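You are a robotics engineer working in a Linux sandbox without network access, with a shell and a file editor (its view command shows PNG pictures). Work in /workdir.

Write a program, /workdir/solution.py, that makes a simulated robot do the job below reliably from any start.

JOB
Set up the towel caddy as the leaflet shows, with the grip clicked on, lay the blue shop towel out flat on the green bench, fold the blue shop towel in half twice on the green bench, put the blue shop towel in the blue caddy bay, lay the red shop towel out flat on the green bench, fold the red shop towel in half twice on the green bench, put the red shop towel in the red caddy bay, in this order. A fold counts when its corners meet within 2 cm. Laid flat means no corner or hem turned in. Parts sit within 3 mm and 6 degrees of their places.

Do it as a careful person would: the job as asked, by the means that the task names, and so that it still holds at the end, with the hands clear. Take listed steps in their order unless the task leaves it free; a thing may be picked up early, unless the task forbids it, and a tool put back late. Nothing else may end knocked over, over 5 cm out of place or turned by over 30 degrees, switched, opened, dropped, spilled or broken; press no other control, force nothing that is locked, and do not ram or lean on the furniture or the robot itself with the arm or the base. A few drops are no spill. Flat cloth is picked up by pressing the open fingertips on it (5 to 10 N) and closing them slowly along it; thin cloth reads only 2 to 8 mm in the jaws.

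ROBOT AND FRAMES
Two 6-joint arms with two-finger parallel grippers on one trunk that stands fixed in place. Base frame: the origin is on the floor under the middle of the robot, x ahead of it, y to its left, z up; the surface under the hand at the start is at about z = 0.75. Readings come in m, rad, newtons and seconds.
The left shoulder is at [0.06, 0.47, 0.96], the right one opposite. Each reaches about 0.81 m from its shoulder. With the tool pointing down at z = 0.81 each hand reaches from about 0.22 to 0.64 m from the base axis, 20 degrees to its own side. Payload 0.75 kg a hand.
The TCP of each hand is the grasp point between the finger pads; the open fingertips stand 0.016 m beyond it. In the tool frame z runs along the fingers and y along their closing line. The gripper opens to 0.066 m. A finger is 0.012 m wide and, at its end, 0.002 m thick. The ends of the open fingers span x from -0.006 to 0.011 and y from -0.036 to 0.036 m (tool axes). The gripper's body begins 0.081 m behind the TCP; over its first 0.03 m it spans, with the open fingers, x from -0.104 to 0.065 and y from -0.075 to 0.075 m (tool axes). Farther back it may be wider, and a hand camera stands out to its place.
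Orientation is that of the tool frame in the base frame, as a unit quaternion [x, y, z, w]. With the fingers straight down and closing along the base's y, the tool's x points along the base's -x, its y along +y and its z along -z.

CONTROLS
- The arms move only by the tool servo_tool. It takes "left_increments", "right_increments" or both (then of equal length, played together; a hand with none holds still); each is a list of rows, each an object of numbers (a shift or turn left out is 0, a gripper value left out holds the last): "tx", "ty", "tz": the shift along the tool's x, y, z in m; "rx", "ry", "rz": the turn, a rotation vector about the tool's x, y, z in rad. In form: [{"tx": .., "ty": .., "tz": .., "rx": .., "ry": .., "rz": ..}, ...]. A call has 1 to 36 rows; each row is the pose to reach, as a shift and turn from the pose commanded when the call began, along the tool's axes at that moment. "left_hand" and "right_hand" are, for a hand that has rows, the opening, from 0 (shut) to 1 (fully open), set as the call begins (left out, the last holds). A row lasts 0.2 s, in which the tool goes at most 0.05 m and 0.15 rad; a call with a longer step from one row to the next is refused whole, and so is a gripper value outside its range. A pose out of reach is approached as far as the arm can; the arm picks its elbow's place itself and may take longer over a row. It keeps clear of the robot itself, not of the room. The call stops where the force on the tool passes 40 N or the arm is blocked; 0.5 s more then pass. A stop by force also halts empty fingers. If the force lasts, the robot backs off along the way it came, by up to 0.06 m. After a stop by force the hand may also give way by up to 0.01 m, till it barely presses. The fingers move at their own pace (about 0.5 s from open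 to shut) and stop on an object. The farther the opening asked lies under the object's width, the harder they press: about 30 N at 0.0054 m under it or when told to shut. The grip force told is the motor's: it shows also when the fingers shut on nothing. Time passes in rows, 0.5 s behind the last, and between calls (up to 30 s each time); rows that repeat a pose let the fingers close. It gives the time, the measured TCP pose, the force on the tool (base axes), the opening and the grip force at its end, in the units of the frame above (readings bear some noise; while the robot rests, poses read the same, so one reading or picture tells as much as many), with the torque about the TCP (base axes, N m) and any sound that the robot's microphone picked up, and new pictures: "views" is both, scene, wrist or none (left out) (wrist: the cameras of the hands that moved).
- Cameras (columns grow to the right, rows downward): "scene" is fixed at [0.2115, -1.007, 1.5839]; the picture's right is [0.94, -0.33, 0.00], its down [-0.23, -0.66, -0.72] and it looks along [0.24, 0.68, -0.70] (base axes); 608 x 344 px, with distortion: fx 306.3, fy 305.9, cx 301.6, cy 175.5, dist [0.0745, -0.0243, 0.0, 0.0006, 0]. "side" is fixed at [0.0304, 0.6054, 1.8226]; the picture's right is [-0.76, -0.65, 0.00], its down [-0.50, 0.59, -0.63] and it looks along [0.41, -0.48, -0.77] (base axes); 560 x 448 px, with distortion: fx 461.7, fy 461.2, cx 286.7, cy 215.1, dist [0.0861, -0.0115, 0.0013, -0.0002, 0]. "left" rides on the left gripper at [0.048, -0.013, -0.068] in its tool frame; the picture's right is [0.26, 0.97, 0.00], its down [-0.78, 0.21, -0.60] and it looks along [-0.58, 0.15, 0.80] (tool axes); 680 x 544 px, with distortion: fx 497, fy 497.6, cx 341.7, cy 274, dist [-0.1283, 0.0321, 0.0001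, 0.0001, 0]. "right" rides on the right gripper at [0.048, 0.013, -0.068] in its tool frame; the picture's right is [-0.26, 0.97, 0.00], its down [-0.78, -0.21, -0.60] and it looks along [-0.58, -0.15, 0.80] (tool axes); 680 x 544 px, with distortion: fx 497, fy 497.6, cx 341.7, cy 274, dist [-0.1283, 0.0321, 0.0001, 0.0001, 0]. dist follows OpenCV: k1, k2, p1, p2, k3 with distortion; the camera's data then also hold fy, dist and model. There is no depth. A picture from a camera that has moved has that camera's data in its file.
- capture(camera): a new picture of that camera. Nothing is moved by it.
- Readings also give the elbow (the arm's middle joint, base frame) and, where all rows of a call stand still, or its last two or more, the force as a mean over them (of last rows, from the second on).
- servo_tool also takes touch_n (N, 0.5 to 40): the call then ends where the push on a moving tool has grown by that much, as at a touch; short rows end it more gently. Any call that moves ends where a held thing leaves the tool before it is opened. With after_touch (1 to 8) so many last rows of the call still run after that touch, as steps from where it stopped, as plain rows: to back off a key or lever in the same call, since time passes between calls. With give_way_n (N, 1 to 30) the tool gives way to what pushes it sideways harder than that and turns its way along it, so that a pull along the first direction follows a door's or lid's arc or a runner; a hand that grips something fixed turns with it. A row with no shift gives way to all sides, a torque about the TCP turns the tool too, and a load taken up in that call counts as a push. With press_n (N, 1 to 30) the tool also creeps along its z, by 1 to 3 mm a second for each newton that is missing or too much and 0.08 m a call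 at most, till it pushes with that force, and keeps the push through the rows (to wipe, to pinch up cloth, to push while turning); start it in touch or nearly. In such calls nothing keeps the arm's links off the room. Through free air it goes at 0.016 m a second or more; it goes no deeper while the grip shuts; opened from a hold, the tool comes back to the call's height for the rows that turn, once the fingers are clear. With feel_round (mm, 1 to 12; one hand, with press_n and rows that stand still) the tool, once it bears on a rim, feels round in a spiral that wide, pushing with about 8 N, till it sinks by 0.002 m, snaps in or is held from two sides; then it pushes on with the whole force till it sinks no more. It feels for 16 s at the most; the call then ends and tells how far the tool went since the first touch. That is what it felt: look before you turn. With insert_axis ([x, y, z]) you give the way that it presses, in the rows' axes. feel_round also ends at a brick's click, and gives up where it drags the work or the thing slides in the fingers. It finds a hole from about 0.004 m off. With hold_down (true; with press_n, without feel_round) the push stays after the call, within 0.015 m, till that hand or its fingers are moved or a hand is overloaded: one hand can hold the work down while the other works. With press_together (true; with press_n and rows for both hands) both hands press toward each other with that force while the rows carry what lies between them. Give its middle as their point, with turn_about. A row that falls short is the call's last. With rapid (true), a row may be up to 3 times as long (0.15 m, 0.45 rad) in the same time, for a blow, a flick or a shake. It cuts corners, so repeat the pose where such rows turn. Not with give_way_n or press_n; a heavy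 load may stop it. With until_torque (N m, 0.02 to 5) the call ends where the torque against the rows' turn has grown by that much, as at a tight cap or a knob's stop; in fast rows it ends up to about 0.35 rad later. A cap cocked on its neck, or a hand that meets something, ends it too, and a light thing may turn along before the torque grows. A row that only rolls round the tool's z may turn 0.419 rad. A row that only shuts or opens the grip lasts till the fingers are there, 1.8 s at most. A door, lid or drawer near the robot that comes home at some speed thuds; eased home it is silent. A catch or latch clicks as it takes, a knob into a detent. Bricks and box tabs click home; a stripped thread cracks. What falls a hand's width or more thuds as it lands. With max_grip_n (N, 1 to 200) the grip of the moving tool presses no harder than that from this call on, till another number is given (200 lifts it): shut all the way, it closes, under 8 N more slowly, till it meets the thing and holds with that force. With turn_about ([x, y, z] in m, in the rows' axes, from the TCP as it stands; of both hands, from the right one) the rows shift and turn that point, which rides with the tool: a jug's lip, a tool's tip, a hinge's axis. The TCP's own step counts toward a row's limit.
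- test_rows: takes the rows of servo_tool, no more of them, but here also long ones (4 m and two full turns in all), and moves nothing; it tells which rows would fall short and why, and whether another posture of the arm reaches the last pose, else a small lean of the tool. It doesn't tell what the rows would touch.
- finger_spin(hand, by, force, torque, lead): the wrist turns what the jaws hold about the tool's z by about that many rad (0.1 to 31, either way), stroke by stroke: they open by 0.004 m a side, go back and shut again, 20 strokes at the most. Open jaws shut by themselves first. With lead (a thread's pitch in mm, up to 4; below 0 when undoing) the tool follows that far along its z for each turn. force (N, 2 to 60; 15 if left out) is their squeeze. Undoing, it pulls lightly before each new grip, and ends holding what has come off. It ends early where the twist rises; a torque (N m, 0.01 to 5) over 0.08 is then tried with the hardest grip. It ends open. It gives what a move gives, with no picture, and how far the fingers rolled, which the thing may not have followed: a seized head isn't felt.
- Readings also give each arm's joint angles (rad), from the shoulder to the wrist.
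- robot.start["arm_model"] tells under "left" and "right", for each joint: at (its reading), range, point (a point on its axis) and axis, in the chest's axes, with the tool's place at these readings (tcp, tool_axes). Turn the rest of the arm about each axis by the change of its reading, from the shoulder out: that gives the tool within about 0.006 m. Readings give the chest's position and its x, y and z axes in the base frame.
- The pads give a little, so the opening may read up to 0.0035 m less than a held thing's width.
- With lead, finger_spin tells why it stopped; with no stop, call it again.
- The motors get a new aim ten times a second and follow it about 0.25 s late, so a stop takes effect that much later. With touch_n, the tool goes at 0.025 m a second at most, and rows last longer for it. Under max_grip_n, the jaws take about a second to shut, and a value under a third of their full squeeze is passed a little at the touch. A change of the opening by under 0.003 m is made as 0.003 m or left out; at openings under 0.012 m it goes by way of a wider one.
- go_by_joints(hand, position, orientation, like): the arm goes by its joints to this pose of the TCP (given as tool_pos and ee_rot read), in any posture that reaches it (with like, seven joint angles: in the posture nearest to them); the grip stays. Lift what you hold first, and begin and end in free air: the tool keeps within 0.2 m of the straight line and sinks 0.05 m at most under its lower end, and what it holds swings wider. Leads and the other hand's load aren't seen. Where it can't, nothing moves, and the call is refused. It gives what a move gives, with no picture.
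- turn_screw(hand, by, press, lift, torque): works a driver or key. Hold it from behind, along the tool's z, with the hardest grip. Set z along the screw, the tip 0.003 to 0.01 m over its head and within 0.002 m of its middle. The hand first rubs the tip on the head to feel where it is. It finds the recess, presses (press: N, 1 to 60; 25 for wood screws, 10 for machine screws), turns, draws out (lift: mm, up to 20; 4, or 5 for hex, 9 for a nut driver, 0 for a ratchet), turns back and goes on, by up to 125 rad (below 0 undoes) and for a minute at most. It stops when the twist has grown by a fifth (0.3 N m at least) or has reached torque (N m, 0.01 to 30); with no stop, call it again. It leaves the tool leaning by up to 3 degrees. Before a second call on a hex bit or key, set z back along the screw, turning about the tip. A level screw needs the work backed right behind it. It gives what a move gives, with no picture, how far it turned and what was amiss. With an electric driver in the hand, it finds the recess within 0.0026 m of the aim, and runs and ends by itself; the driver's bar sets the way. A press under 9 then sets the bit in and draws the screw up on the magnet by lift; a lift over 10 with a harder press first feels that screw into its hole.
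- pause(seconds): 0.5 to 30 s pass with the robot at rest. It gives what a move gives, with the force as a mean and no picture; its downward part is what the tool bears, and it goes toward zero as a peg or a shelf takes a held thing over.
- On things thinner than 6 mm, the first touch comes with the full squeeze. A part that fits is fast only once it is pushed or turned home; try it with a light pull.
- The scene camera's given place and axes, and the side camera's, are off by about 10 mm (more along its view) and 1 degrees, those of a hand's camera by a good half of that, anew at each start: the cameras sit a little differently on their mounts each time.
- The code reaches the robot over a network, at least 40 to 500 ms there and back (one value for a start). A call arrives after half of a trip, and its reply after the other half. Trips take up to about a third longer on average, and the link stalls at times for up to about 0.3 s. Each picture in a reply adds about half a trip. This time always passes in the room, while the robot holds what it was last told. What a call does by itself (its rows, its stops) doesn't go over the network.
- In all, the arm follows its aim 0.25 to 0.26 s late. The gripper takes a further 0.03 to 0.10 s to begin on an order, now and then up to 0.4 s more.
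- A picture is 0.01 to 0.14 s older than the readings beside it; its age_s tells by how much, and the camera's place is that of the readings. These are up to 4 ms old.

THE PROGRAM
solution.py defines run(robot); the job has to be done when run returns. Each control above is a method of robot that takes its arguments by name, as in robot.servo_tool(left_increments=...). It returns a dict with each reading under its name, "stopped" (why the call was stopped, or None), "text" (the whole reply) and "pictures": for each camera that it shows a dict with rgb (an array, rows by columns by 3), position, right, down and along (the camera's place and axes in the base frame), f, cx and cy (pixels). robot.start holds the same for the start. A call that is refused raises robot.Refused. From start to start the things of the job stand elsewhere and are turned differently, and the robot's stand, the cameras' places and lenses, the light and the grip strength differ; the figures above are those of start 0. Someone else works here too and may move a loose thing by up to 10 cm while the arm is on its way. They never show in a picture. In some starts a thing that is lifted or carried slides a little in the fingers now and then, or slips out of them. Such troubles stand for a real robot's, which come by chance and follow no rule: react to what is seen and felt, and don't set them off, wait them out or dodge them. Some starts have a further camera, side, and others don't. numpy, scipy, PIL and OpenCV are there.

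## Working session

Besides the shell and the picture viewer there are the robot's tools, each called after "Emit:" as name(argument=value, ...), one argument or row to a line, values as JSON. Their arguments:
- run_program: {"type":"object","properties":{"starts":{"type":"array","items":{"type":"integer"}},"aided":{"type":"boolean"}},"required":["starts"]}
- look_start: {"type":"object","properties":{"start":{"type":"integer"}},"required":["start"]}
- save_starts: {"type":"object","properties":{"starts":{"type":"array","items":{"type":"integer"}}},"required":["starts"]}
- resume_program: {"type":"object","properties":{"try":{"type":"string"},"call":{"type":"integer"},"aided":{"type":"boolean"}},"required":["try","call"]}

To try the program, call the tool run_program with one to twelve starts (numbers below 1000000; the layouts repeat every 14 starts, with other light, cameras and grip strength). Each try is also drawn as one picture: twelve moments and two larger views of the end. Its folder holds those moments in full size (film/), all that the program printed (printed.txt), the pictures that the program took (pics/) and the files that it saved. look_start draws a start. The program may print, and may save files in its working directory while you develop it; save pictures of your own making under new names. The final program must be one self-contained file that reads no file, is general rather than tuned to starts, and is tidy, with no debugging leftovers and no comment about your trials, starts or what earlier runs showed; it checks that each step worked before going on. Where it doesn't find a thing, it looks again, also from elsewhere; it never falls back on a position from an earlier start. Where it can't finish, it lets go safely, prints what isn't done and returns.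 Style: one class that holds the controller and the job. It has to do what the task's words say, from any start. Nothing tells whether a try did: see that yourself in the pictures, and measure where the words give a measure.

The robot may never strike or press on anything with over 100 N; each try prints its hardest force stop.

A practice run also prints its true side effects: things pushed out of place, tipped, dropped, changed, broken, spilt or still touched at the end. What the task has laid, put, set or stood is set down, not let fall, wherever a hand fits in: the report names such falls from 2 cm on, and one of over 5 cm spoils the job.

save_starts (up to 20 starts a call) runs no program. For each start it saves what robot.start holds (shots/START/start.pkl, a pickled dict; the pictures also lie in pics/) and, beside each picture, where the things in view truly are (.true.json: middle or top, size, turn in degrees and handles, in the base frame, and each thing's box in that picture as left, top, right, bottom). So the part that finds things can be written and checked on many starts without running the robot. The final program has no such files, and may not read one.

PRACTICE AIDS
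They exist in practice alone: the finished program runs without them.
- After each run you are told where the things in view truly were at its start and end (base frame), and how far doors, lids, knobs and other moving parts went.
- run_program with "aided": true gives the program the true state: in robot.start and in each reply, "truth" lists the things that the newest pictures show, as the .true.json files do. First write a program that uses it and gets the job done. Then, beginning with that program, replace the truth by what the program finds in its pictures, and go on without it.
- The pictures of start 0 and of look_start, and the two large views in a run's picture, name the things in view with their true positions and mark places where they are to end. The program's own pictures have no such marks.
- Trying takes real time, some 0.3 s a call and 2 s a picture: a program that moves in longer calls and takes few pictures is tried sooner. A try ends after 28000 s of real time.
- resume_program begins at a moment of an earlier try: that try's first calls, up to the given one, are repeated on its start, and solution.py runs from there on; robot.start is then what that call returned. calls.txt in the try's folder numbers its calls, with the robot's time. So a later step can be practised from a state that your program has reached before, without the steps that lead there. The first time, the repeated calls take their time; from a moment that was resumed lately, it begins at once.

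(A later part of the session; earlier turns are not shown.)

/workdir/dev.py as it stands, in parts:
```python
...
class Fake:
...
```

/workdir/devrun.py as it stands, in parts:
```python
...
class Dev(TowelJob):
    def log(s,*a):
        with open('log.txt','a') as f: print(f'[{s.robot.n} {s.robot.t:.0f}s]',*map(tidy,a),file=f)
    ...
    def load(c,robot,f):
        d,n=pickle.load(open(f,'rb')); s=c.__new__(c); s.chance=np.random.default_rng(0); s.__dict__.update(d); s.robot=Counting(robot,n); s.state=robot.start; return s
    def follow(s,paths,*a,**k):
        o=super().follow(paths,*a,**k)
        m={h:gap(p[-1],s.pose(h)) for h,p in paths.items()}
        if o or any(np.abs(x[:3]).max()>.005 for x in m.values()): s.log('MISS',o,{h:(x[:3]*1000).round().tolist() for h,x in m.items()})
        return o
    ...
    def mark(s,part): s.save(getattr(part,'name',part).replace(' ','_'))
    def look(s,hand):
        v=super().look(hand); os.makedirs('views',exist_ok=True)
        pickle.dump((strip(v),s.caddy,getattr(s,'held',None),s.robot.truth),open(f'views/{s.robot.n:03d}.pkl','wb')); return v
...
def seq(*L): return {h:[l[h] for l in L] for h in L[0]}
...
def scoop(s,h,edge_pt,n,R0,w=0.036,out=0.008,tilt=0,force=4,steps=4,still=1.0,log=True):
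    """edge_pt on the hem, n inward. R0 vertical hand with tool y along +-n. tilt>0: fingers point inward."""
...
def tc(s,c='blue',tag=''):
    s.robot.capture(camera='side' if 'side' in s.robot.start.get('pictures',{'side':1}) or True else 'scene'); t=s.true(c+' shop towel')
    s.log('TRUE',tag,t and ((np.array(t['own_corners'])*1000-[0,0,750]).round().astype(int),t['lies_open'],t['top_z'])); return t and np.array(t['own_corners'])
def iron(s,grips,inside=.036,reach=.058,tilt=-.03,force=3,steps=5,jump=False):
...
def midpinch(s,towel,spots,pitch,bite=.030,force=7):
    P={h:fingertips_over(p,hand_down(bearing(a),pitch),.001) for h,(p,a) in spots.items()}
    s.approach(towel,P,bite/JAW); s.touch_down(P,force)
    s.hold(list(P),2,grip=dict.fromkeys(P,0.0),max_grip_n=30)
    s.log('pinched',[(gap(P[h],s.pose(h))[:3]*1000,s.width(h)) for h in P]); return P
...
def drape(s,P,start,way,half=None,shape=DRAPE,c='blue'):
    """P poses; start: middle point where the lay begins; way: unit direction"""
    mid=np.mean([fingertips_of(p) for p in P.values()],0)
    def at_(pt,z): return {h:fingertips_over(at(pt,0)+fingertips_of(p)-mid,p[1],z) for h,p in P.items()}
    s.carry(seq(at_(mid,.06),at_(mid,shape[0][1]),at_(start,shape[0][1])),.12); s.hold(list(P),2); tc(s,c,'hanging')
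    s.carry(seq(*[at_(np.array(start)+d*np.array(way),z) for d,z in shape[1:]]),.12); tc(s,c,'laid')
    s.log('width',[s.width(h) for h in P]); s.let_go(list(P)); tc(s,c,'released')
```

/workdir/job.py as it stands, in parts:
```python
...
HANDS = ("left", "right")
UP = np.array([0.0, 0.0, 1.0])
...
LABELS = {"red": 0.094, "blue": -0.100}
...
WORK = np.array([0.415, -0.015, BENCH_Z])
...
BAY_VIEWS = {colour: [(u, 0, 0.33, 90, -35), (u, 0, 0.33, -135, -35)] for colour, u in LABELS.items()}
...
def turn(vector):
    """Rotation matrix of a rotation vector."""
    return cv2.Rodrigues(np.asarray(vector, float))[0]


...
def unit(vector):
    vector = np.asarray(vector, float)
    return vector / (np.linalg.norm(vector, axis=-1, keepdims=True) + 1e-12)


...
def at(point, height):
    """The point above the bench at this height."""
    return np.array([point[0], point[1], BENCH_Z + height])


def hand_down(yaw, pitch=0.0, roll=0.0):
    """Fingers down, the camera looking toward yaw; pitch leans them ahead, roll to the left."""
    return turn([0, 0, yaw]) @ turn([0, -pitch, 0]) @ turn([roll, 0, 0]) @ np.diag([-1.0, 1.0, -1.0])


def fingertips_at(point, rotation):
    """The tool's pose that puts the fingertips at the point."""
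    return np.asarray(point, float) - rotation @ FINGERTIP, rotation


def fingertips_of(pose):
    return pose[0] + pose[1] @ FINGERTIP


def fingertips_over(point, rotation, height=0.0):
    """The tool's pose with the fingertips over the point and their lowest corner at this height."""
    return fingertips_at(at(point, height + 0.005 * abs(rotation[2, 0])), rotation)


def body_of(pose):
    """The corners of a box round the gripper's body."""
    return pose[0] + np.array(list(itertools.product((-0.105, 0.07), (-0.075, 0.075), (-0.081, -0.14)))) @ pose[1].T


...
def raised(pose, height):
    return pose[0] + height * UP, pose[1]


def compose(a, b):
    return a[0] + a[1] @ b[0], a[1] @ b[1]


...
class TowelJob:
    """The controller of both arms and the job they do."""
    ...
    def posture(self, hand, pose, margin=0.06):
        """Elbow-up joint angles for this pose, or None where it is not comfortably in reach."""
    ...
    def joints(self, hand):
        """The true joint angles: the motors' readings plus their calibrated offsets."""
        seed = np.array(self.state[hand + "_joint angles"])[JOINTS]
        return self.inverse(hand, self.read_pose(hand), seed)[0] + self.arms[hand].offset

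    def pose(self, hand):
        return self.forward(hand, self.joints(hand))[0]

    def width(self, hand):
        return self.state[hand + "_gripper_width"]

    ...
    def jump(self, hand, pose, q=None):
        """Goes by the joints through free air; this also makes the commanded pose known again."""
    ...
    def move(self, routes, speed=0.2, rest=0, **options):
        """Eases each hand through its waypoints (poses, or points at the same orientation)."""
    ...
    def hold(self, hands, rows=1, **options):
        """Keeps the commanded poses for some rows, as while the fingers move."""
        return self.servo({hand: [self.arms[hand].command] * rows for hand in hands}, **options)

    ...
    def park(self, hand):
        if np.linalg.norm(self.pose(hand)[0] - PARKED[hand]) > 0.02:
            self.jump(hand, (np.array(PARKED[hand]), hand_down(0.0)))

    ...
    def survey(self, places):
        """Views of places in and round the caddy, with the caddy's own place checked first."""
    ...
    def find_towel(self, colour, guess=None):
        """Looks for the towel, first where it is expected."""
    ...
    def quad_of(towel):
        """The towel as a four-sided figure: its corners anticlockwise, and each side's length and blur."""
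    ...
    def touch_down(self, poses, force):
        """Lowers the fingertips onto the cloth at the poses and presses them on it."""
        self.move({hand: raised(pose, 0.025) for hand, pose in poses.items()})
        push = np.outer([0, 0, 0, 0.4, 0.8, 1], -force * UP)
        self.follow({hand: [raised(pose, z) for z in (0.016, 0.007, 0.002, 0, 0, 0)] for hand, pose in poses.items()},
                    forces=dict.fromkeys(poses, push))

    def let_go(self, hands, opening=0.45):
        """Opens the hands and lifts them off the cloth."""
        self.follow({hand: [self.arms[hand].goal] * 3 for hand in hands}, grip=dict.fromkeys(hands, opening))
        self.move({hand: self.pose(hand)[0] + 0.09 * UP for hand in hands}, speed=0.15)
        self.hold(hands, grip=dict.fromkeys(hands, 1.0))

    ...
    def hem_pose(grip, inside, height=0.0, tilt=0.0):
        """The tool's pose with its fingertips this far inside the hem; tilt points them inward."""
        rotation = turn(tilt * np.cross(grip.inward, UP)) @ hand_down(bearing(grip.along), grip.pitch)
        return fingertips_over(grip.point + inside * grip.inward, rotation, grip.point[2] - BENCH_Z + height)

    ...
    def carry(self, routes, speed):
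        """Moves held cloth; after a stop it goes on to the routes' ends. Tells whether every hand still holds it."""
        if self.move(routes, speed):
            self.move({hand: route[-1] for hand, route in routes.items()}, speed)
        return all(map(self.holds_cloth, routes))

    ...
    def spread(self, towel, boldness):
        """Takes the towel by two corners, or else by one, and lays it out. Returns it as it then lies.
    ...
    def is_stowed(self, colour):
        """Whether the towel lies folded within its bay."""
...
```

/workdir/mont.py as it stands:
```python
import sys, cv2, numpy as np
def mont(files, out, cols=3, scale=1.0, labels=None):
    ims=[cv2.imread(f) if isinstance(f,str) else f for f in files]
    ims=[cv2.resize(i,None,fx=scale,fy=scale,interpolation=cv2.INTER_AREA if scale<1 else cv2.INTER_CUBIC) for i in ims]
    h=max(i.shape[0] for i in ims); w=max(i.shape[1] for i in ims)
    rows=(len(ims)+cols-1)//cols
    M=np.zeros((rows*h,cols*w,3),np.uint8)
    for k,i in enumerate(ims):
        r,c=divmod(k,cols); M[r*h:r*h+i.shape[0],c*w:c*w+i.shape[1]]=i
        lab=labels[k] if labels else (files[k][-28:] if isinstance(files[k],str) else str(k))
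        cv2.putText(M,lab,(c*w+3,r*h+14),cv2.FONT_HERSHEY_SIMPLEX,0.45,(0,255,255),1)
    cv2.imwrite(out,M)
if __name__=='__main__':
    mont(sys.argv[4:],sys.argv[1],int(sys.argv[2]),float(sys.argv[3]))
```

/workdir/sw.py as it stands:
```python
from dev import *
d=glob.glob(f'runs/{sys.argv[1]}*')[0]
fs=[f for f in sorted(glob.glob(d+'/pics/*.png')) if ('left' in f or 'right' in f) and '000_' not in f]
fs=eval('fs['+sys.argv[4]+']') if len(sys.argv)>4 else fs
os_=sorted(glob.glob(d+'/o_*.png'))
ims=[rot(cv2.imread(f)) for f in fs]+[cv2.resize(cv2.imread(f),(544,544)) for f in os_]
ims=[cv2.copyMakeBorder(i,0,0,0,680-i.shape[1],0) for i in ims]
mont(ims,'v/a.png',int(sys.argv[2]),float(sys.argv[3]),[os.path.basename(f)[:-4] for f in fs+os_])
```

View /workdir/v/a.png

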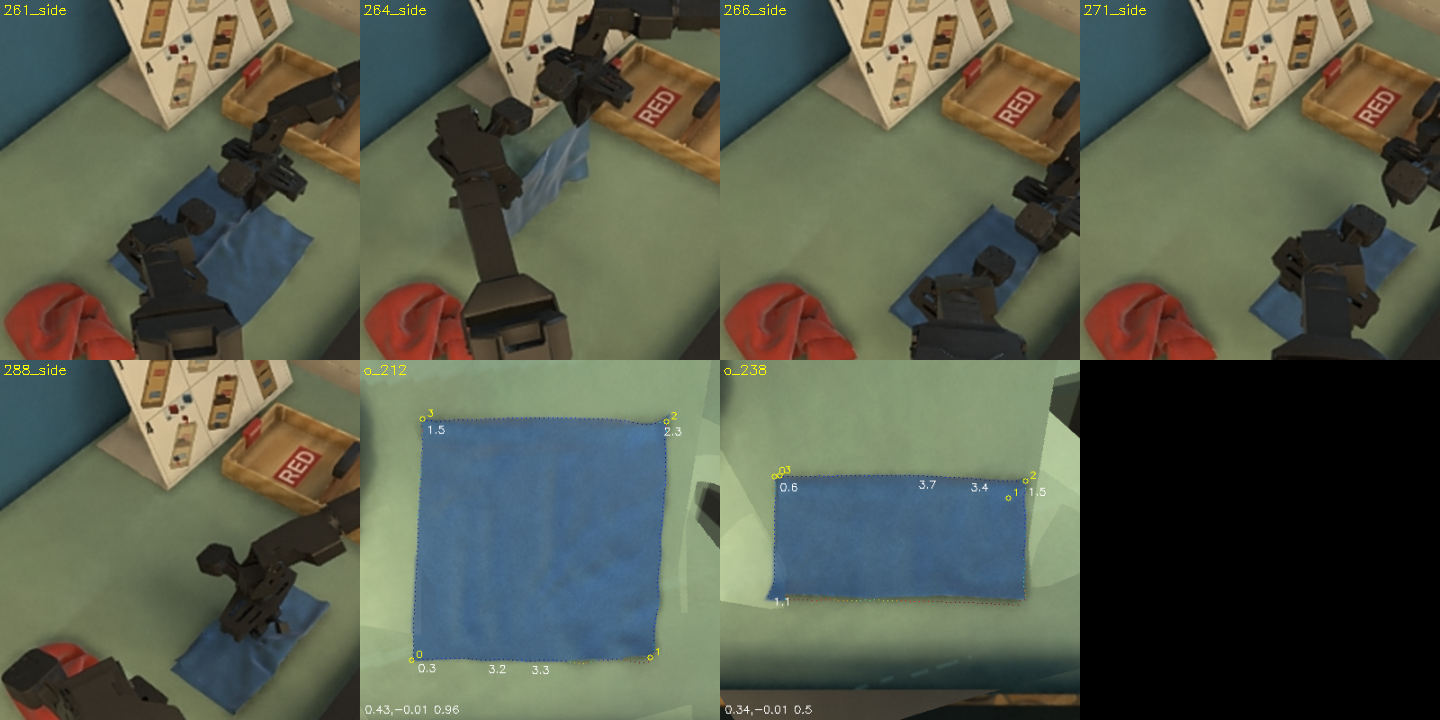

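```bash
cd /workdir && cat > solution.py <<'E'
import sys; sys.path.insert(0,'/workdir')
from devrun import *
@guarded
def run(robot):
    s=Dev.load(robot,'/workdir/runs/034_start0/blue_204.pkl')
    n=unit([1,1,0])
    g=SimpleNamespace(point=at((.293,-.134),0),inward=n,along=np.cross(UP,n),pitch=0.0)
    s.park('left')
    s.jump('right',raised(s.hem_pose(g,.0),.06)); s.look('right')
    iron(s,{'right':g},inside=.045,reach=.064,tilt=-.015,jump=True); tc(s,tag='ironed'); s.hold(['right'],grip={'right':1.0}); s.look('right')
    towel=s.find_towel('blue',WORK)
    C=s.quad_of(towel).corners; o=np.argsort(C[:,0]); near=C[o[:2]]; far=C[o[2:]]; near=near[np.argsort(-near[:,1])]; far=far[np.argsort(-far[:,1])]
    M=near+unit(far-near)*.137; e=unit(M[1]-M[0]); s.log('mid',M*1000)
    P=midpinch(s,towel,{'left':(M[0]+.02*e,e),'right':(M[1]-.02*e,-e)},.2); tc(s,tag='pinched')
    drape(s,P,(.52,-.04),(-1,0))
    towel=s.find_towel('blue',(.36,-.04)); s.mark('fold1')
    C=s.quad_of(towel).corners; d=np.roll(C,-1,0)-C; k=np.argmax(np.linalg.norm(d,axis=1)); a=unit(d[k]-d[k-2]); a=np.cross(a,UP); a*=np.sign(a[0])
    for bite,force,off in ((.066,6,0),(.066,14,0),(.066,22,0)):
        P=midpinch(s,towel,{'right':(C.mean(0)+off*a,a)},0,bite=bite,force=force); tc(s,tag=f'pinched {bite} {force}'); s.look('right')
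        if s.width('right')>.0034: break
        s.follow({'right':[P['right']]*4},grip={'right':1.0},forces={'right':-3*UP}); s.let_go(['right'],1.0); tc(s,tag='reopened')
    else: return
    shape=[(0.0,.125),(.03,.115),(.07,.09),(.11,.06),(.15,.025),(.18,.008)]
    drape(s,P,(.35,.0),(0,-1),shape=shape)
    towel=s.find_towel('blue',(.35,-.13)); s.mark('fold2')
E
```

```text
(no output)
```

Emit:
resume_program(
  try="034_start0",
  call=204,
  aided=true,
)

```text
start 0: the program ran to its end; ended at 567 s after 75 calls; force stops 0; side effects: none; picture: runs/038_start0/film.png
truly, at the start (base frame, m): towel caddy middle [0.417, -0.388, 0.772], turned -86.0 degrees; caddy divider middle [0.607, -0.374, 0.792], turned -86.0 degrees; blue name clip middle [0.28, -0.398, 0.776], turned -86.0 degrees; red name clip middle [0.375, -0.391, 0.776], turned -86.0 degrees; divider grip middle [0.467, -0.384, 0.769], turned -86.0 degrees; blue shop towel middle [0.297, 0.231, 0.768], its own corners [[0.32, 0.31, 0.751], [0.263, 0.245, 0.751], [0.245, 0.111, 0.751], [0.38, 0.222, 0.751]], 24% lying open; green bench top [0.52, -0.05, 0.75], turned -90.0 degrees; blue caddy bay top [0.318, -0.395, 0.756], turned -86.0 degrees; red shop towel middle [0.499, 0.257, 0.767], its own corners [[0.396, 0.22, 0.752], [0.456, 0.223, 0.751], [0.594, 0.3, 0.751], [0.478, 0.359, 0.751]], 28% lying open; red caddy bay top [0.511, -0.381, 0.756], turned -86.0 degrees
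truly, at the end (base frame, m): towel caddy middle [0.416, -0.388, 0.772], turned -86.0 degrees; caddy divider middle [0.416, -0.387, 0.792], turned -86.0 degrees; blue name clip middle [0.213, -0.404, 0.785], turned -86.0 degrees; red name clip middle [0.618, -0.372, 0.785], turned -86.0 degrees; divider grip middle [0.416, -0.387, 0.829], turned -86.0 degrees; blue shop towel middle [0.358, -0.132, 0.756], its own corners [[0.429, -0.061, 0.751], [0.421, -0.078, 0.753], [0.431, -0.088, 0.751], [0.42, -0.065, 0.756]], 27% lying open; green bench top [0.52, -0.05, 0.75], turned -90.0 degrees; blue caddy bay top [0.316, -0.395, 0.756], turned -86.0 degrees; red shop towel middle [0.499, 0.257, 0.767], its own corners [[0.396, 0.22, 0.752], [0.456, 0.223, 0.751], [0.594, 0.3, 0.751], [0.478, 0.359, 0.751]], 28% lying open; red caddy bay top [0.51, -0.381, 0.756], turned -86.0 degrees; mug middle [0.39, -0.77, 0.972], turned -120.0 degrees; mug middle [0.57, -0.75, 0.972], turned -160.0 degrees
```

```bash
cd /workdir; grep -v -E "unmoved" runs/038_start0/log.txt | head -70 | cut -c1-200; python3 sw.py 038 4 0.56 ":2]+fs[-5:"
```

```text
[217 458s] ironed [[[0.922, 1.3, 1.3], 0.0639]]
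[219 460s] TRUE ironed [[[288, 130, 1], [285, -140, 2], [552, -155, 12], [559, 117, 1]], 0.97, 0.762]
[228 475s] SEEN blue area 0.939 sides [267, 265, 271, 267] blur [0.7, 0.9, 0.6, 1.1] doubt [0.4, 0.5, 0.9, 1.6, 3.3] TRUE [[[288, 130, 1], [285, -140, 2], [552, -155, 12], [559, 117, 1]], 0.97]
[228 475s] mid [[426.2, 122.1, 750.0], [422.9, -147.0, 750.0]]
[236 492s] pinched [[[-0.093, 1.8, -1.7], 0.0024], [[-0.68, 0.218, 0.525], 0.003]]
[237 492s] TRUE pinched [[[304, 132, 1], [297, -144, 2], [540, -157, 7], [548, 119, 1]], 0.9, 0.768]
[238 496s] MISS None {'left': [-1.0, 1.0, -11.0], 'right': [-0.0, 1.0, -1.0]}
[240 498s] TRUE hanging [[[519, 91, 9], [505, -180, 35], [525, -189, 41], [523, 85, 14]], 0.13, 0.911]
[242 502s] TRUE laid [[[412, 97, 1], [408, -179, 1], [411, -182, 7], [414, 93, 1]], 0.49, 0.771]
[242 502s] width [0.0024, 0.0029]
[246 507s] TRUE released [[[412, 97, 1], [408, -179, 1], [411, -182, 8], [414, 93, 1]], 0.51, 0.765]
[254 522s] SEEN blue area 0.495 sides [268, 133, 275, 133] blur [7.2, 1.9, 0.6, 1.2] doubt [0.8, 1.0, 2.1, 3.4, 3.5] TRUE [[[412, 97, 1], [408, -179, 1], [411, -182, 8], [414, 93, 1]], 0.51]
[254 522s] saved fold1 call 254
[261 539s] pinched [[[1.3, -1.9, 0.674], 0.0037]]
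[262 539s] TRUE pinched 0.066 6 [[[412, 74, 1], [408, -153, 1], [411, -154, 8], [413, 67, 3]], 0.39, 0.784]
[266 544s] TRUE hanging [[[415, 16, 3], [416, 2, 17], [421, -29, 19], [416, 17, 13]], 0.07, 0.899]
[268 548s] TRUE laid [[[429, -61, 1], [421, -79, 3], [431, -89, 1], [418, -66, 7]], 0.24, 0.785]
[268 548s] width [0.0037]
[272 552s] TRUE released [[[429, -61, 1], [421, -78, 3], [431, -88, 1], [420, -65, 6]], 0.27, 0.779]
[279 567s] SEEN blue area 0.262 sides [129, 138, 146, 123] blur [6.8, 9.1, 3.5, 1.8] doubt [0.5, 2.9, 3.6, 5.3, 5.5] TRUE [[[429, -61, 1], [421, -78, 3], [431, -88, 1], [420, -65, 6]], 0.27]
[279 567s] saved fold2 call 279
```

View /workdir/v/a.png

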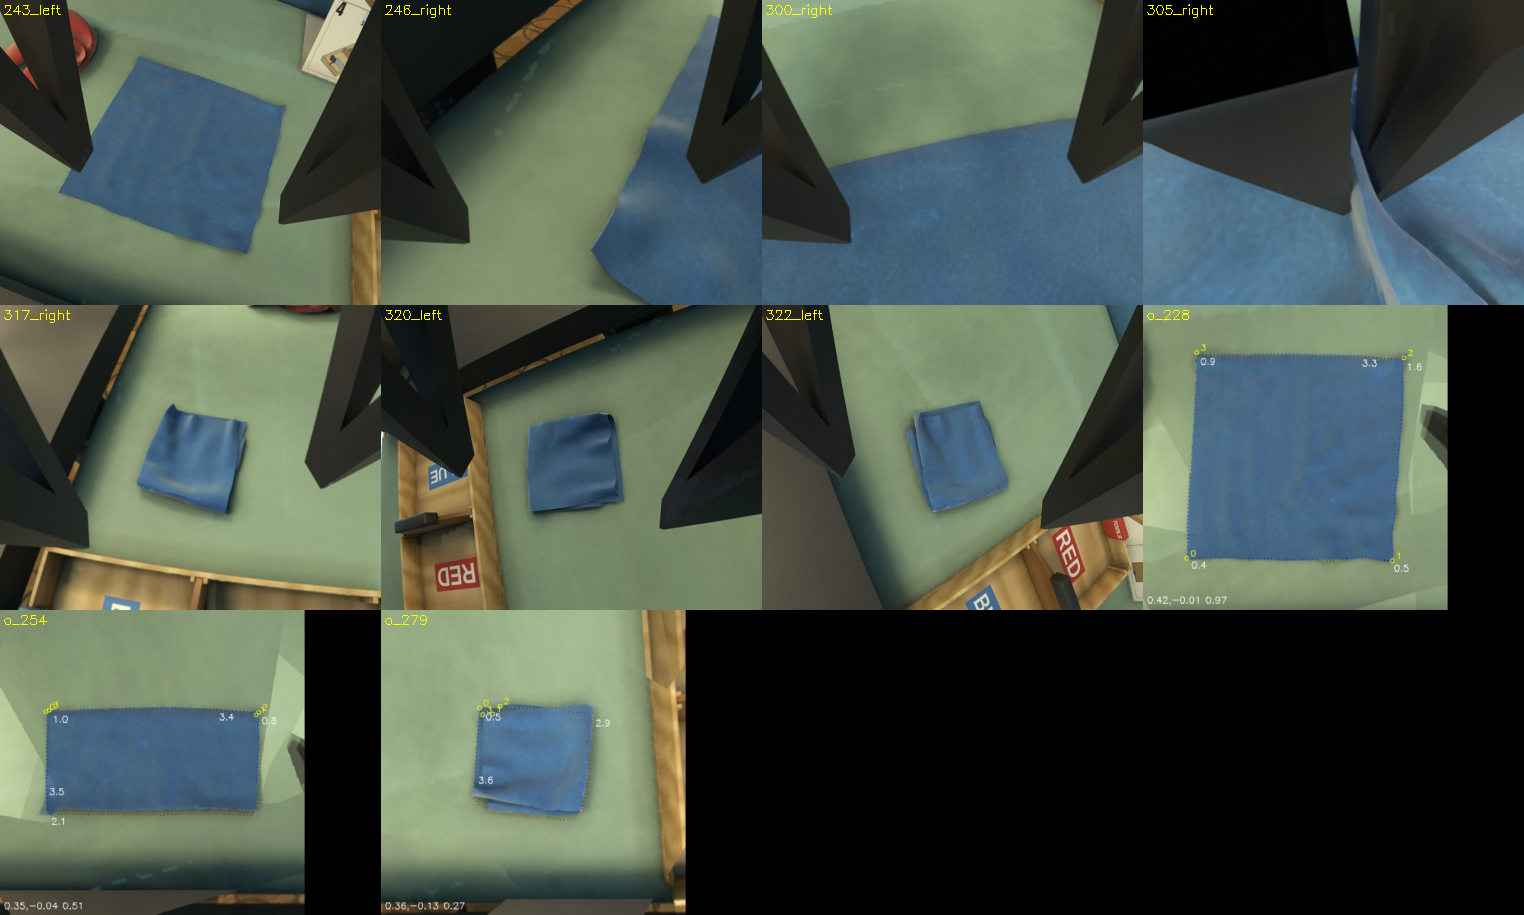

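```bash
cd /workdir
cat >> devrun.py <<'E'
def prep(s):
    n=unit([1,1,0])
    g=SimpleNamespace(point=at((.293,-.134),0),inward=n,along=np.cross(UP,n),pitch=0.0)
    s.park('left')
    iron(s,{'right':g},inside=.045,reach=.064,tilt=-.015,jump=True); s.hold(['right'],grip={'right':1.0})
    towel=s.find_towel('blue',WORK)
    C=s.quad_of(towel).corners; o=np.argsort(C[:,0]); near=C[o[:2]]; far=C[o[2:]]; near=near[np.argsort(-near[:,1])]; far=far[np.argsort(-far[:,1])]
    M=near+unit(far-near)*.137; e=unit(M[1]-M[0])
    P=midpinch(s,towel,{'left':(M[0]+.02*e,e),'right':(M[1]-.02*e,-e)},.2)
    drape(s,P,(.50,-.02),(-1,0),shape=[(0.0,.150),(.035,.135),(.08,.11),(.125,.07),(.17,.03),(.21,.006)])
    towel=s.find_towel('blue',(.36,-.02)); s.mark('fold1'); return towel
E
cat > solution.py <<'E'
import sys; sys.path.insert(0,'/workdir')
from devrun import *
@guarded
def run(robot):
    s=Dev.load(robot,'/workdir/runs/034_start0/blue_204.pkl')
    towel=prep(s)
    C=s.quad_of(towel).corners; d=np.roll(C,-1,0)-C; k=np.argmax(np.linalg.norm(d,axis=1)); a=unit(d[k]-d[k-2]); a=np.cross(a,UP); a*=np.sign(a[0])
    P=midpinch(s,towel,{'right':(C.mean(0)+.008*a+.008*np.cross(UP,a),a)},0,bite=.066,force=6); tc(s,tag='pinched')
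    shape=[(0.0,.135),(.03,.12),(.07,.09),(.11,.06),(.15,.025),(.18,.008)]
    drape(s,P,(.36,.0),(0,-1),shape=shape)
    towel=s.find_towel('blue',(.36,-.13)); s.mark('fold2')
    C=s.quad_of(towel).corners; d=np.roll(C,-1,0)-C; k=np.argmax(d[:,0]); along=unit(d[k]-d[k-2]); inward=np.cross(UP,along)
    g=SimpleNamespace(point=towel.centre+((C[k]+d[k]/2-towel.centre)@inward)*inward,along=along,inward=inward,pitch=0.0); s.log('spine',g.point,inward)
    s.survey(BAY_VIEWS['blue'][:1])
    s.scoop(towel,{'right':g},.048,.2); tc(s,tag='scooped'); s.look('right')
    way=lambda stops:[compose(s.caddy,fingertips_at((LABELS['blue'],v,z),hand_down(0.0))) for v,z in stops]
    s.carry({'right':[s.hem_pose(g,i,h) for i,h in ((.05,.04),(.07,.09),(.08,.13))]},.1); s.carry({'right':way([(.16,.135)])},.12); tc(s,tag='hanging'); s.look('right'); s.log(s.width('right'))
    s.carry({'right':way([(.11,.115),(.06,.105),(.02,.08),(-.012,.045),(-.03,.016)])},.08); tc(s,tag='in bay'); s.look('right')
    s.let_go(['right']); s.log('stowed',s.is_stowed('blue'))
E
```

```text
(no output)
```

Emit:
resume_program(
  try="034_start0",
  call=204,
  aided=true,
)

```text
start 0: the program ran to its end; ended at 606 s after 100 calls; force stops 2, the hardest at 40 N; side effects: none; picture: runs/039_start0/film.png
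truly, at the start (base frame, m): towel caddy middle [0.417, -0.388, 0.772], turned -86.0 degrees; caddy divider middle [0.607, -0.374, 0.792], turned -86.0 degrees; blue name clip middle [0.28, -0.398, 0.776], turned -86.0 degrees; red name clip middle [0.375, -0.391, 0.776], turned -86.0 degrees; divider grip middle [0.467, -0.384, 0.769], turned -86.0 degrees; blue shop towel middle [0.297, 0.231, 0.768], its own corners [[0.32, 0.31, 0.751], [0.263, 0.245, 0.751], [0.245, 0.111, 0.751], [0.38, 0.222, 0.751]], 24% lying open; green bench top [0.52, -0.05, 0.75], turned -90.0 degrees; blue caddy bay top [0.318, -0.395, 0.756], turned -86.0 degrees; red shop towel middle [0.499, 0.257, 0.767], its own corners [[0.396, 0.22, 0.752], [0.456, 0.223, 0.751], [0.594, 0.3, 0.751], [0.478, 0.359, 0.751]], 28% lying open; red caddy bay top [0.511, -0.381, 0.756], turned -86.0 degrees
truly, at the end (base frame, m): towel caddy middle [0.416, -0.388, 0.772], turned -86.0 degrees; caddy divider middle [0.416, -0.387, 0.792], turned -86.0 degrees; blue name clip middle [0.213, -0.404, 0.785], turned -86.0 degrees; red name clip middle [0.618, -0.372, 0.785], turned -86.0 degrees; divider grip middle [0.416, -0.387, 0.829], turned -86.0 degrees; blue shop towel middle [0.311, -0.359, 0.765], its own corners [[0.335, -0.308, 0.806], [0.318, -0.314, 0.808], [0.382, -0.296, 0.774], [0.374, -0.32, 0.759]], 27% lying open; green bench top [0.52, -0.05, 0.75], turned -90.0 degrees; blue caddy bay top [0.316, -0.395, 0.756], turned -86.0 degrees; red shop towel middle [0.499, 0.257, 0.767], its own corners [[0.396, 0.22, 0.752], [0.456, 0.223, 0.751], [0.594, 0.3, 0.751], [0.478, 0.359, 0.751]], 28% lying open; red caddy bay top [0.51, -0.381, 0.756], turned -86.0 degrees; mug middle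 [0.39, -0.77, 0.972], turned -120.0 degrees; mug middle [0.57, -0.75, 0.972], turned -160.0 degrees
```

```bash
cd /workdir; grep -v -E "unmoved" runs/039_start0/log.txt | head -70 | cut -c1-200; python3 sw.py 039 4 0.56 "-10:"
```

```text
[215 455s] ironed [[[0.402, 1.4, 1.4], 0.0645]]
[224 471s] SEEN blue area 0.942 sides [268, 267, 272, 266] blur [1.2, 1.0, 0.6, 1.1] doubt [0.5, 0.7, 1.2, 1.7, 3.4] TRUE [[[292, 134, 1], [287, -138, 3], [555, -152, 12], [561, 120, 2]], 0.95]
[232 488s] pinched [[[-0.196, 1.4, -1.7], 0.0025], [[0.0284, 0.0176, 0.408], 0.0033]]
[235 493s] TRUE hanging [[[505, 121, 26], [477, -149, 25], [501, -158, 26], [507, 116, 31]], 0.1, 0.914]
[237 497s] TRUE laid [[[412, 120, 1], [392, -141, 1], [409, -161, 7], [414, 114, 1]], 0.49, 0.769]
[237 497s] width [0.0025, 0.0026]
[241 502s] TRUE released [[[412, 120, 1], [392, -141, 1], [409, -160, 7], [415, 114, 1]], 0.5, 0.764]
[249 516s] SEEN blue area 0.498 sides [275, 135, 277, 132] blur [6.1, 2.4, 0.3, 0.7] doubt [1.0, 1.1, 1.1, 3.4, 3.6] TRUE [[[412, 120, 1], [392, -141, 1], [409, -160, 7], [415, 114, 1]], 0.5]
[249 516s] saved fold1 call 249
[256 534s] pinched [[[0.342, -0.695, 0.669], 0.004]]
[257 534s] TRUE pinched [[[415, 97, 1], [398, -113, 1], [416, -131, 7], [415, 86, 3]], 0.4, 0.781]
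[260 538s] TRUE hanging [[[403, 21, 19], [391, 7, 18], [419, -24, 9], [407, 22, 32]], 0.08, 0.909]
[262 542s] TRUE laid [[[421, -69, 14], [407, -65, 17], [422, -64, 1], [420, -81, 13]], 0.24, 0.785]
[262 542s] width [0.0037]
[266 546s] TRUE released [[[421, -68, 14], [407, -64, 16], [422, -64, 1], [421, -79, 12]], 0.27, 0.776]
[273 561s] SEEN blue area 0.26 sides [132, 131, 137, 139] blur [3.4, 1.9, 7.3, 3.6] doubt [1.6, 2.6, 3.3, 4.0, 4.2] TRUE [[[421, -68, 14], [407, -64, 16], [422, -64, 1], [421, -79, 12]], 0.27]
[273 561s] saved fold2 call 273
[273 561s] spine [0.356, -0.199, 0.75] [0.00932, 1.0, -0.0]
[282 576s] MISS None {'right': [1.0, -9.0, 1.0]}
[283] TEXT ['stopped in row 1 (right hand): the force on the tool passed its limit at 40 N (the readings are from after the stop); the commanded pose is now the measured one']
[283 577s] MISS stopped in row 1 (right hand): the force on the tool passed its limit at 40 N (the readings are from after the stop); the commanded pose is now the measured one {'right': [0.0, -12.0, 
[285] TEXT ['stopped in row 1 (right hand): the force on the tool passed its limit at 40 N (the readings are from after the stop); the commanded pose is now the measured one']
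[285 580s] MISS stopped in row 1 (right hand): the force on the tool passed its limit at 40 N (the readings are from after the stop); the commanded pose is now the measured one {'right': [-0.0, -9.0, 
[288 583s] scooped [[[2.1, 1.5, 2.6], 0.0085]]
[289 583s] TRUE scooped [[[421, -37, 14], [407, -33, 17], [423, -32, 1], [422, -50, 12]], 0.26, 0.778]
[293 589s] TRUE hanging [[[334, -194, 4], [323, -187, 12], [373, -240, 1], [359, -225, 30]], 0.11, 0.9]
[294 589s] 0.0075
[296 594s] TRUE in bay [[[335, -308, 57], [318, -314, 58], [382, -296, 24], [374, -320, 9]], 0.26, 0.817]
[304 606s] SEEN blue area 0.286 sides [168, 137, 128, 142] blur [2.5, 1.2, 0.0, 0.8] doubt [0.6, 0.6, 1.0, 1.3, 1.6] TRUE [[[335, -308, 56], [318, -314, 58], [382, -296, 24], [374, -320, 9]], 0.27]
[304 606s] stowed False
```

View /workdir/v/a.png

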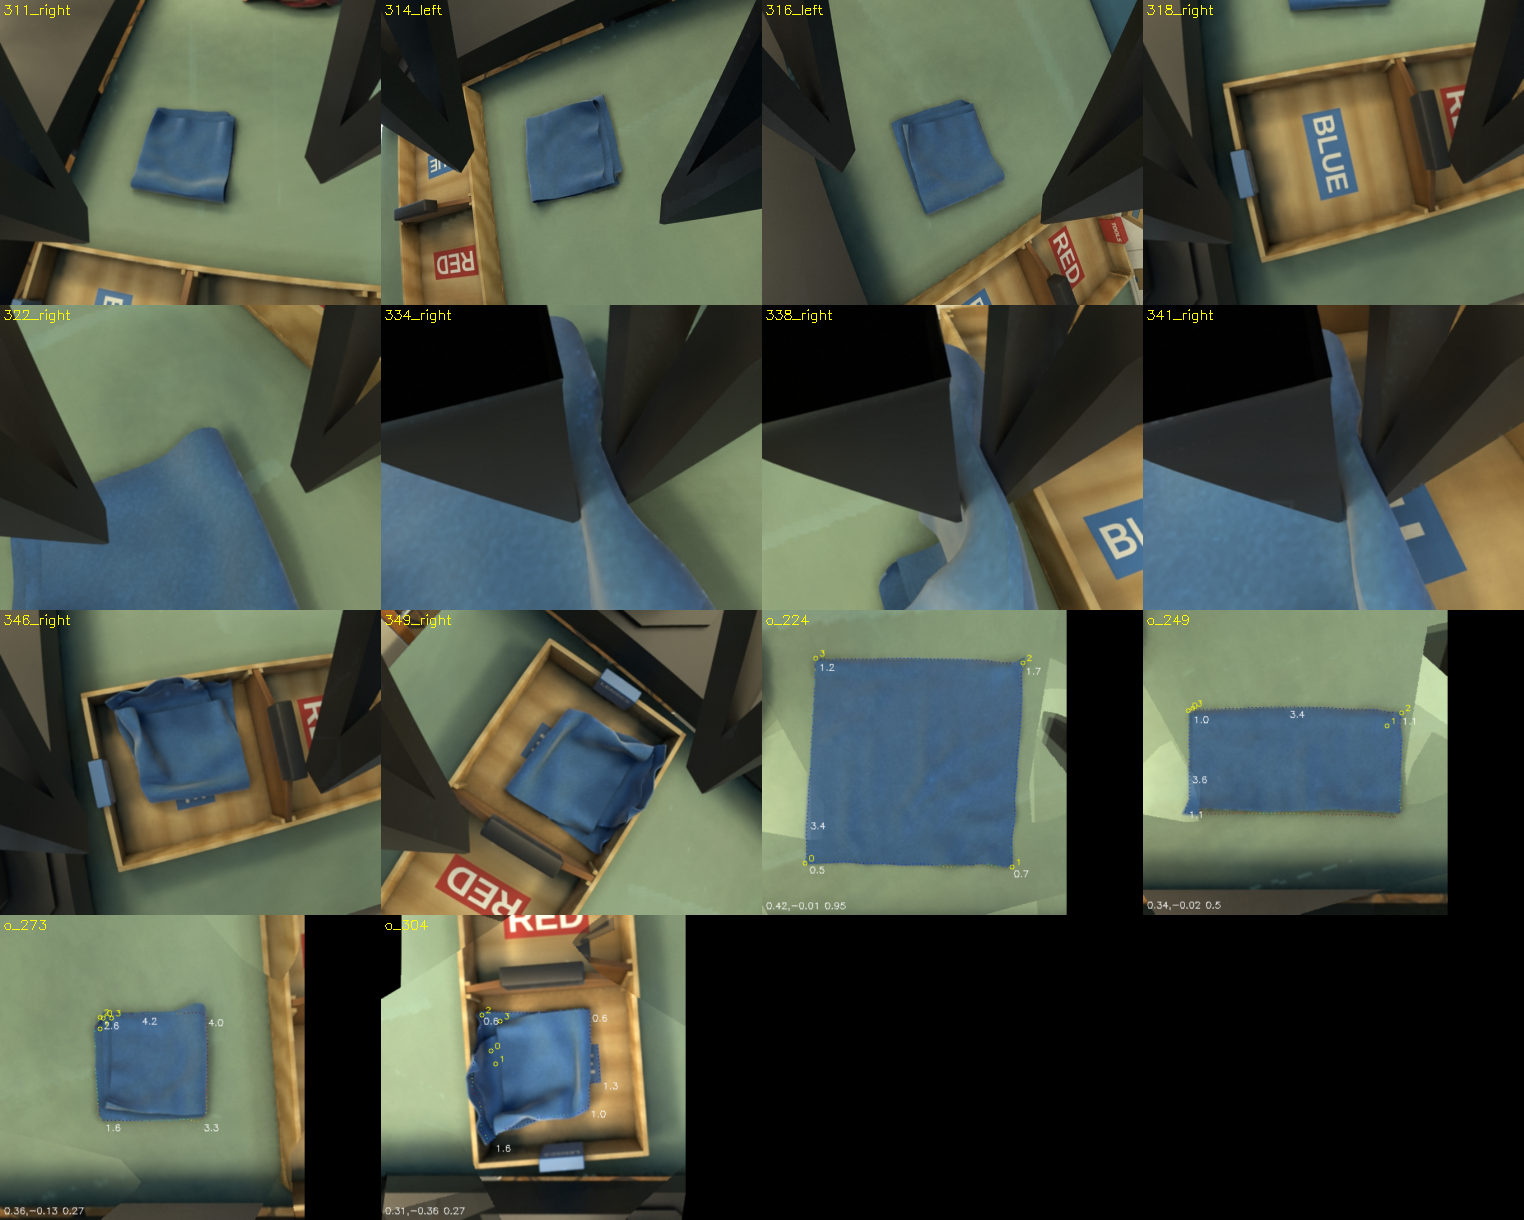

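```bash
cd /workdir
cat >> devrun.py <<'E'
def quad4(s,towel):
    C=s.quad_of(towel).corners; o=np.argsort(C[:,0]); near=C[o[:2]]; far=C[o[2:]]; return near[np.argsort(-near[:,1])],far[np.argsort(-far[:,1])]
def iron2(s,pair,centre,turnby=.6):
    G={}
    for h,p,q in zip(HANDS,pair,pair[::-1]):
        e=unit(q-p); n=np.cross(UP,e); n*=np.sign(n@(centre-p)); inward=unit(n*np.cos(turnby)+e*np.sin(turnby)); along=unit(e-(e@inward)*inward)
        G[h]=SimpleNamespace(point=p+.003*along,inward=inward,along=along,pitch=0.1 if p[0]<.45 else .35)
    iron(s,G,inside=.048,reach=.064,tilt=-.015,jump=True); s.hold(HANDS,grip=dict.fromkeys(HANDS,1.0))
SHALLOW=[(0.0,.142),(.02,.127),(.07,.115),(.12,.10),(.165,.075),(.21,.04),(.245,.006)]
def drape2(s,P,start,way,lean,shape,c='blue'):
    mid=np.mean([fingertips_of(p) for p in P.values()],0); T=turn(lean*np.cross(UP,[*way,0]))
    def at_(pt,z,R): return {h:fingertips_over(at(pt,0)+fingertips_of(p)-mid,R@p[1],z) for h,p in P.items()}
    I=np.eye(3)
    s.carry(seq(at_(mid,.06,I),at_(mid,shape[0][1],I),at_(start,shape[0][1],T)),.12); s.hold(list(P),2); tc(s,c,'hanging')
    s.carry(seq(*[at_(np.array(start)+d*np.array(way),z,T) for d,z in shape[1:]]),.12); tc(s,c,'laid')
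    s.log('width',[s.width(h) for h in P],[s.joints(h) for h in P])
    s.follow({h:[s.arms[h].goal]*3 for h in P},grip=dict.fromkeys(P,.25))
    s.move({h:[s.pose(h)[0]-.05*s.pose(h)[1][:,2],s.pose(h)[0]-.05*s.pose(h)[1][:,2]+.06*UP] for h in P},speed=.12)
    s.hold(list(P),grip=dict.fromkeys(P,1.0)); tc(s,c,'released')
def axis_of(s,towel):
    C=s.quad_of(towel).corners; d=np.roll(C,-1,0)-C; k=np.argmax(np.abs(d[:,1])); a=unit(d[k]-d[k-2]); a=np.cross(a,UP); return C.mean(0),a*np.sign(a[0])
def stow2(s,towel,c='blue',force=7):
    m,a=axis_of(s,towel); s.survey(BAY_VIEWS[c][:1])
    P=midpinch(s,towel,{'right':(at(m,.004),a)},0,bite=.066,force=force); tc(s,c,'pinched'); s.look('right')
    B=lambda z:compose(s.caddy,fingertips_at((LABELS[c],0,z),hand_down(0.0)))
    s.carry({'right':[raised(P['right'],.11),B(.115)]},.1); tc(s,c,'over bay'); s.look('right'); s.log(s.width('right'))
    s.move({'right':B(.04)},.08); s.touch_down({'right':B(.011)},3); tc(s,c,'down')
    for w in (.3,.55,.8,1): s.follow({'right':[B(.011)]},forces={'right':-3*UP},grip={'right':w})
    s.hold(['right'],1); tc(s,c,'spread')
    s.move({'right':B(.12)},.1); s.log('stowed',s.is_stowed(c))
E
cat > solution.py <<'E'
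import sys; sys.path.insert(0,'/workdir')
from devrun import *
@guarded
def run(robot):
    s=Dev.load(robot,'/workdir/runs/034_start0/blue_204.pkl')
    towel=s.find_towel('blue',WORK); near,far=quad4(s,towel); s.park('left')
    iron2(s,near,towel.centre); tc(s,tag='ironed')
    towel=s.find_towel('blue',WORK); near,far=quad4(s,towel)
    M=near+unit(far-near)*.138; e=unit(M[1]-M[0])
    P=midpinch(s,towel,{'left':(M[0]+.02*e,e),'right':(M[1]-.02*e,-e)},.35)
    drape2(s,P,(.515,-.01),(-1,0),0,SHALLOW)
    towel=s.find_towel('blue',(.33,-.01)); s.mark('fold1')
    m,a=axis_of(s,towel)
    P=midpinch(s,towel,{'right':(m+.01*a,a)},0,bite=.066,force=8); tc(s,tag='pinched')
    drape2(s,P,(.38,.08),(0,-1),.65,[(0,.135),(.02,.118),(.06,.105),(.10,.088),(.14,.06),(.175,.03),(.205,.009)])
    towel=s.find_towel('blue',(.38,-.09)); s.mark('fold2')
    stow2(s,towel); s.mark('stowed')
    towel=s.find_towel('red'); towel=s.spread(towel,0); s.mark('red1')
E
python3 - <<'E'
import sys; sys.path.insert(0,'/workdir')
from dev import *
s=TowelJob(Fake(0))
for lean in (.5,.65):
  for y,z in ((.08,.135),(0,.09),(-.125,.009)):
    R=turn(lean*np.cross(UP,[0,-1,0]))@hand_down(0); P=fingertips_over((.38,y),R,z); print(lean,y,R[:,2].round(2),s.posture('right',P),body_of(P).min(0).round(3).tolist())
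E
```

```text
0.5 0.08 [ 0.   0.5 -0.9] [0.9 0.8 0.9 0.3 1.  0.8] [0.314, -0.06, 0.934]
0.5 0 [ 0.   0.5 -0.9] [0.8 0.6 1.4 0.5 0.8 0.5] [0.314, -0.14, 0.889]
0.5 -0.125 [ 0.   0.5 -0.9] [ 0.6  0.6  1.9  0.8  0.5 -0.1] [0.314, -0.265, 0.808]
0.65 0.08 [ 0.   0.6 -0.8] [0.9 0.7 1.1 0.5 0.8 0.6] [0.314, -0.074, 0.916]
0.65 0 [ 0.   0.6 -0.8] [0.8 0.6 1.5 0.8 0.6 0.3] [0.314, -0.154, 0.871]
0.65 -0.125 [ 0.   0.6 -0.8] [ 0.6  0.6  1.9  1.2  0.6 -0.5] [0.314, -0.279, 0.79]
```

Emit:
resume_program(
  try="034_start0",
  call=204,
  aided=true,
)

```text
start 0: the program ran to its end; ended at 778 s after 188 calls; force stops 0; side effects: none; picture: runs/040_start0/film.png
truly, at the start (base frame, m): towel caddy middle [0.417, -0.388, 0.772], turned -86.0 degrees; caddy divider middle [0.607, -0.374, 0.792], turned -86.0 degrees; blue name clip middle [0.28, -0.398, 0.776], turned -86.0 degrees; red name clip middle [0.375, -0.391, 0.776], turned -86.0 degrees; divider grip middle [0.467, -0.384, 0.769], turned -86.0 degrees; blue shop towel middle [0.297, 0.231, 0.768], its own corners [[0.32, 0.31, 0.751], [0.263, 0.245, 0.751], [0.245, 0.111, 0.751], [0.38, 0.222, 0.751]], 24% lying open; green bench top [0.52, -0.05, 0.75], turned -90.0 degrees; blue caddy bay top [0.318, -0.395, 0.756], turned -86.0 degrees; red shop towel middle [0.499, 0.257, 0.767], its own corners [[0.396, 0.22, 0.752], [0.456, 0.223, 0.751], [0.594, 0.3, 0.751], [0.478, 0.359, 0.751]], 28% lying open; red caddy bay top [0.511, -0.381, 0.756], turned -86.0 degrees
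truly, at the end (base frame, m): towel caddy middle [0.416, -0.388, 0.772], turned -86.0 degrees; caddy divider middle [0.416, -0.387, 0.792], turned -86.0 degrees; blue name clip middle [0.213, -0.404, 0.785], turned -86.0 degrees; red name clip middle [0.618, -0.372, 0.785], turned -86.0 degrees; divider grip middle [0.416, -0.387, 0.829], turned -86.0 degrees; blue shop towel middle [0.31, -0.42, 0.767], its own corners [[0.367, -0.39, 0.758], [0.345, -0.414, 0.758], [0.323, -0.331, 0.758], [0.358, -0.333, 0.757]], 24% lying open; green bench top [0.52, -0.05, 0.75], turned -90.0 degrees; blue caddy bay top [0.316, -0.395, 0.756], turned -86.0 degrees; red shop towel middle [0.405, 0.114, 0.762], its own corners [[0.54, 0.122, 0.773], [0.456, 0.088, 0.751], [0.243, 0.121, 0.757], [0.338, 0.159, 0.762]], 35% lying open; red caddy bay top [0.51, -0.381, 0.756], turned -86.0 degrees; mug middle [0.39, -0.77, 0.972], turned -120.0 degrees; mug middle [0.57, -0.75, 0.972], turned -160.0 degrees
```

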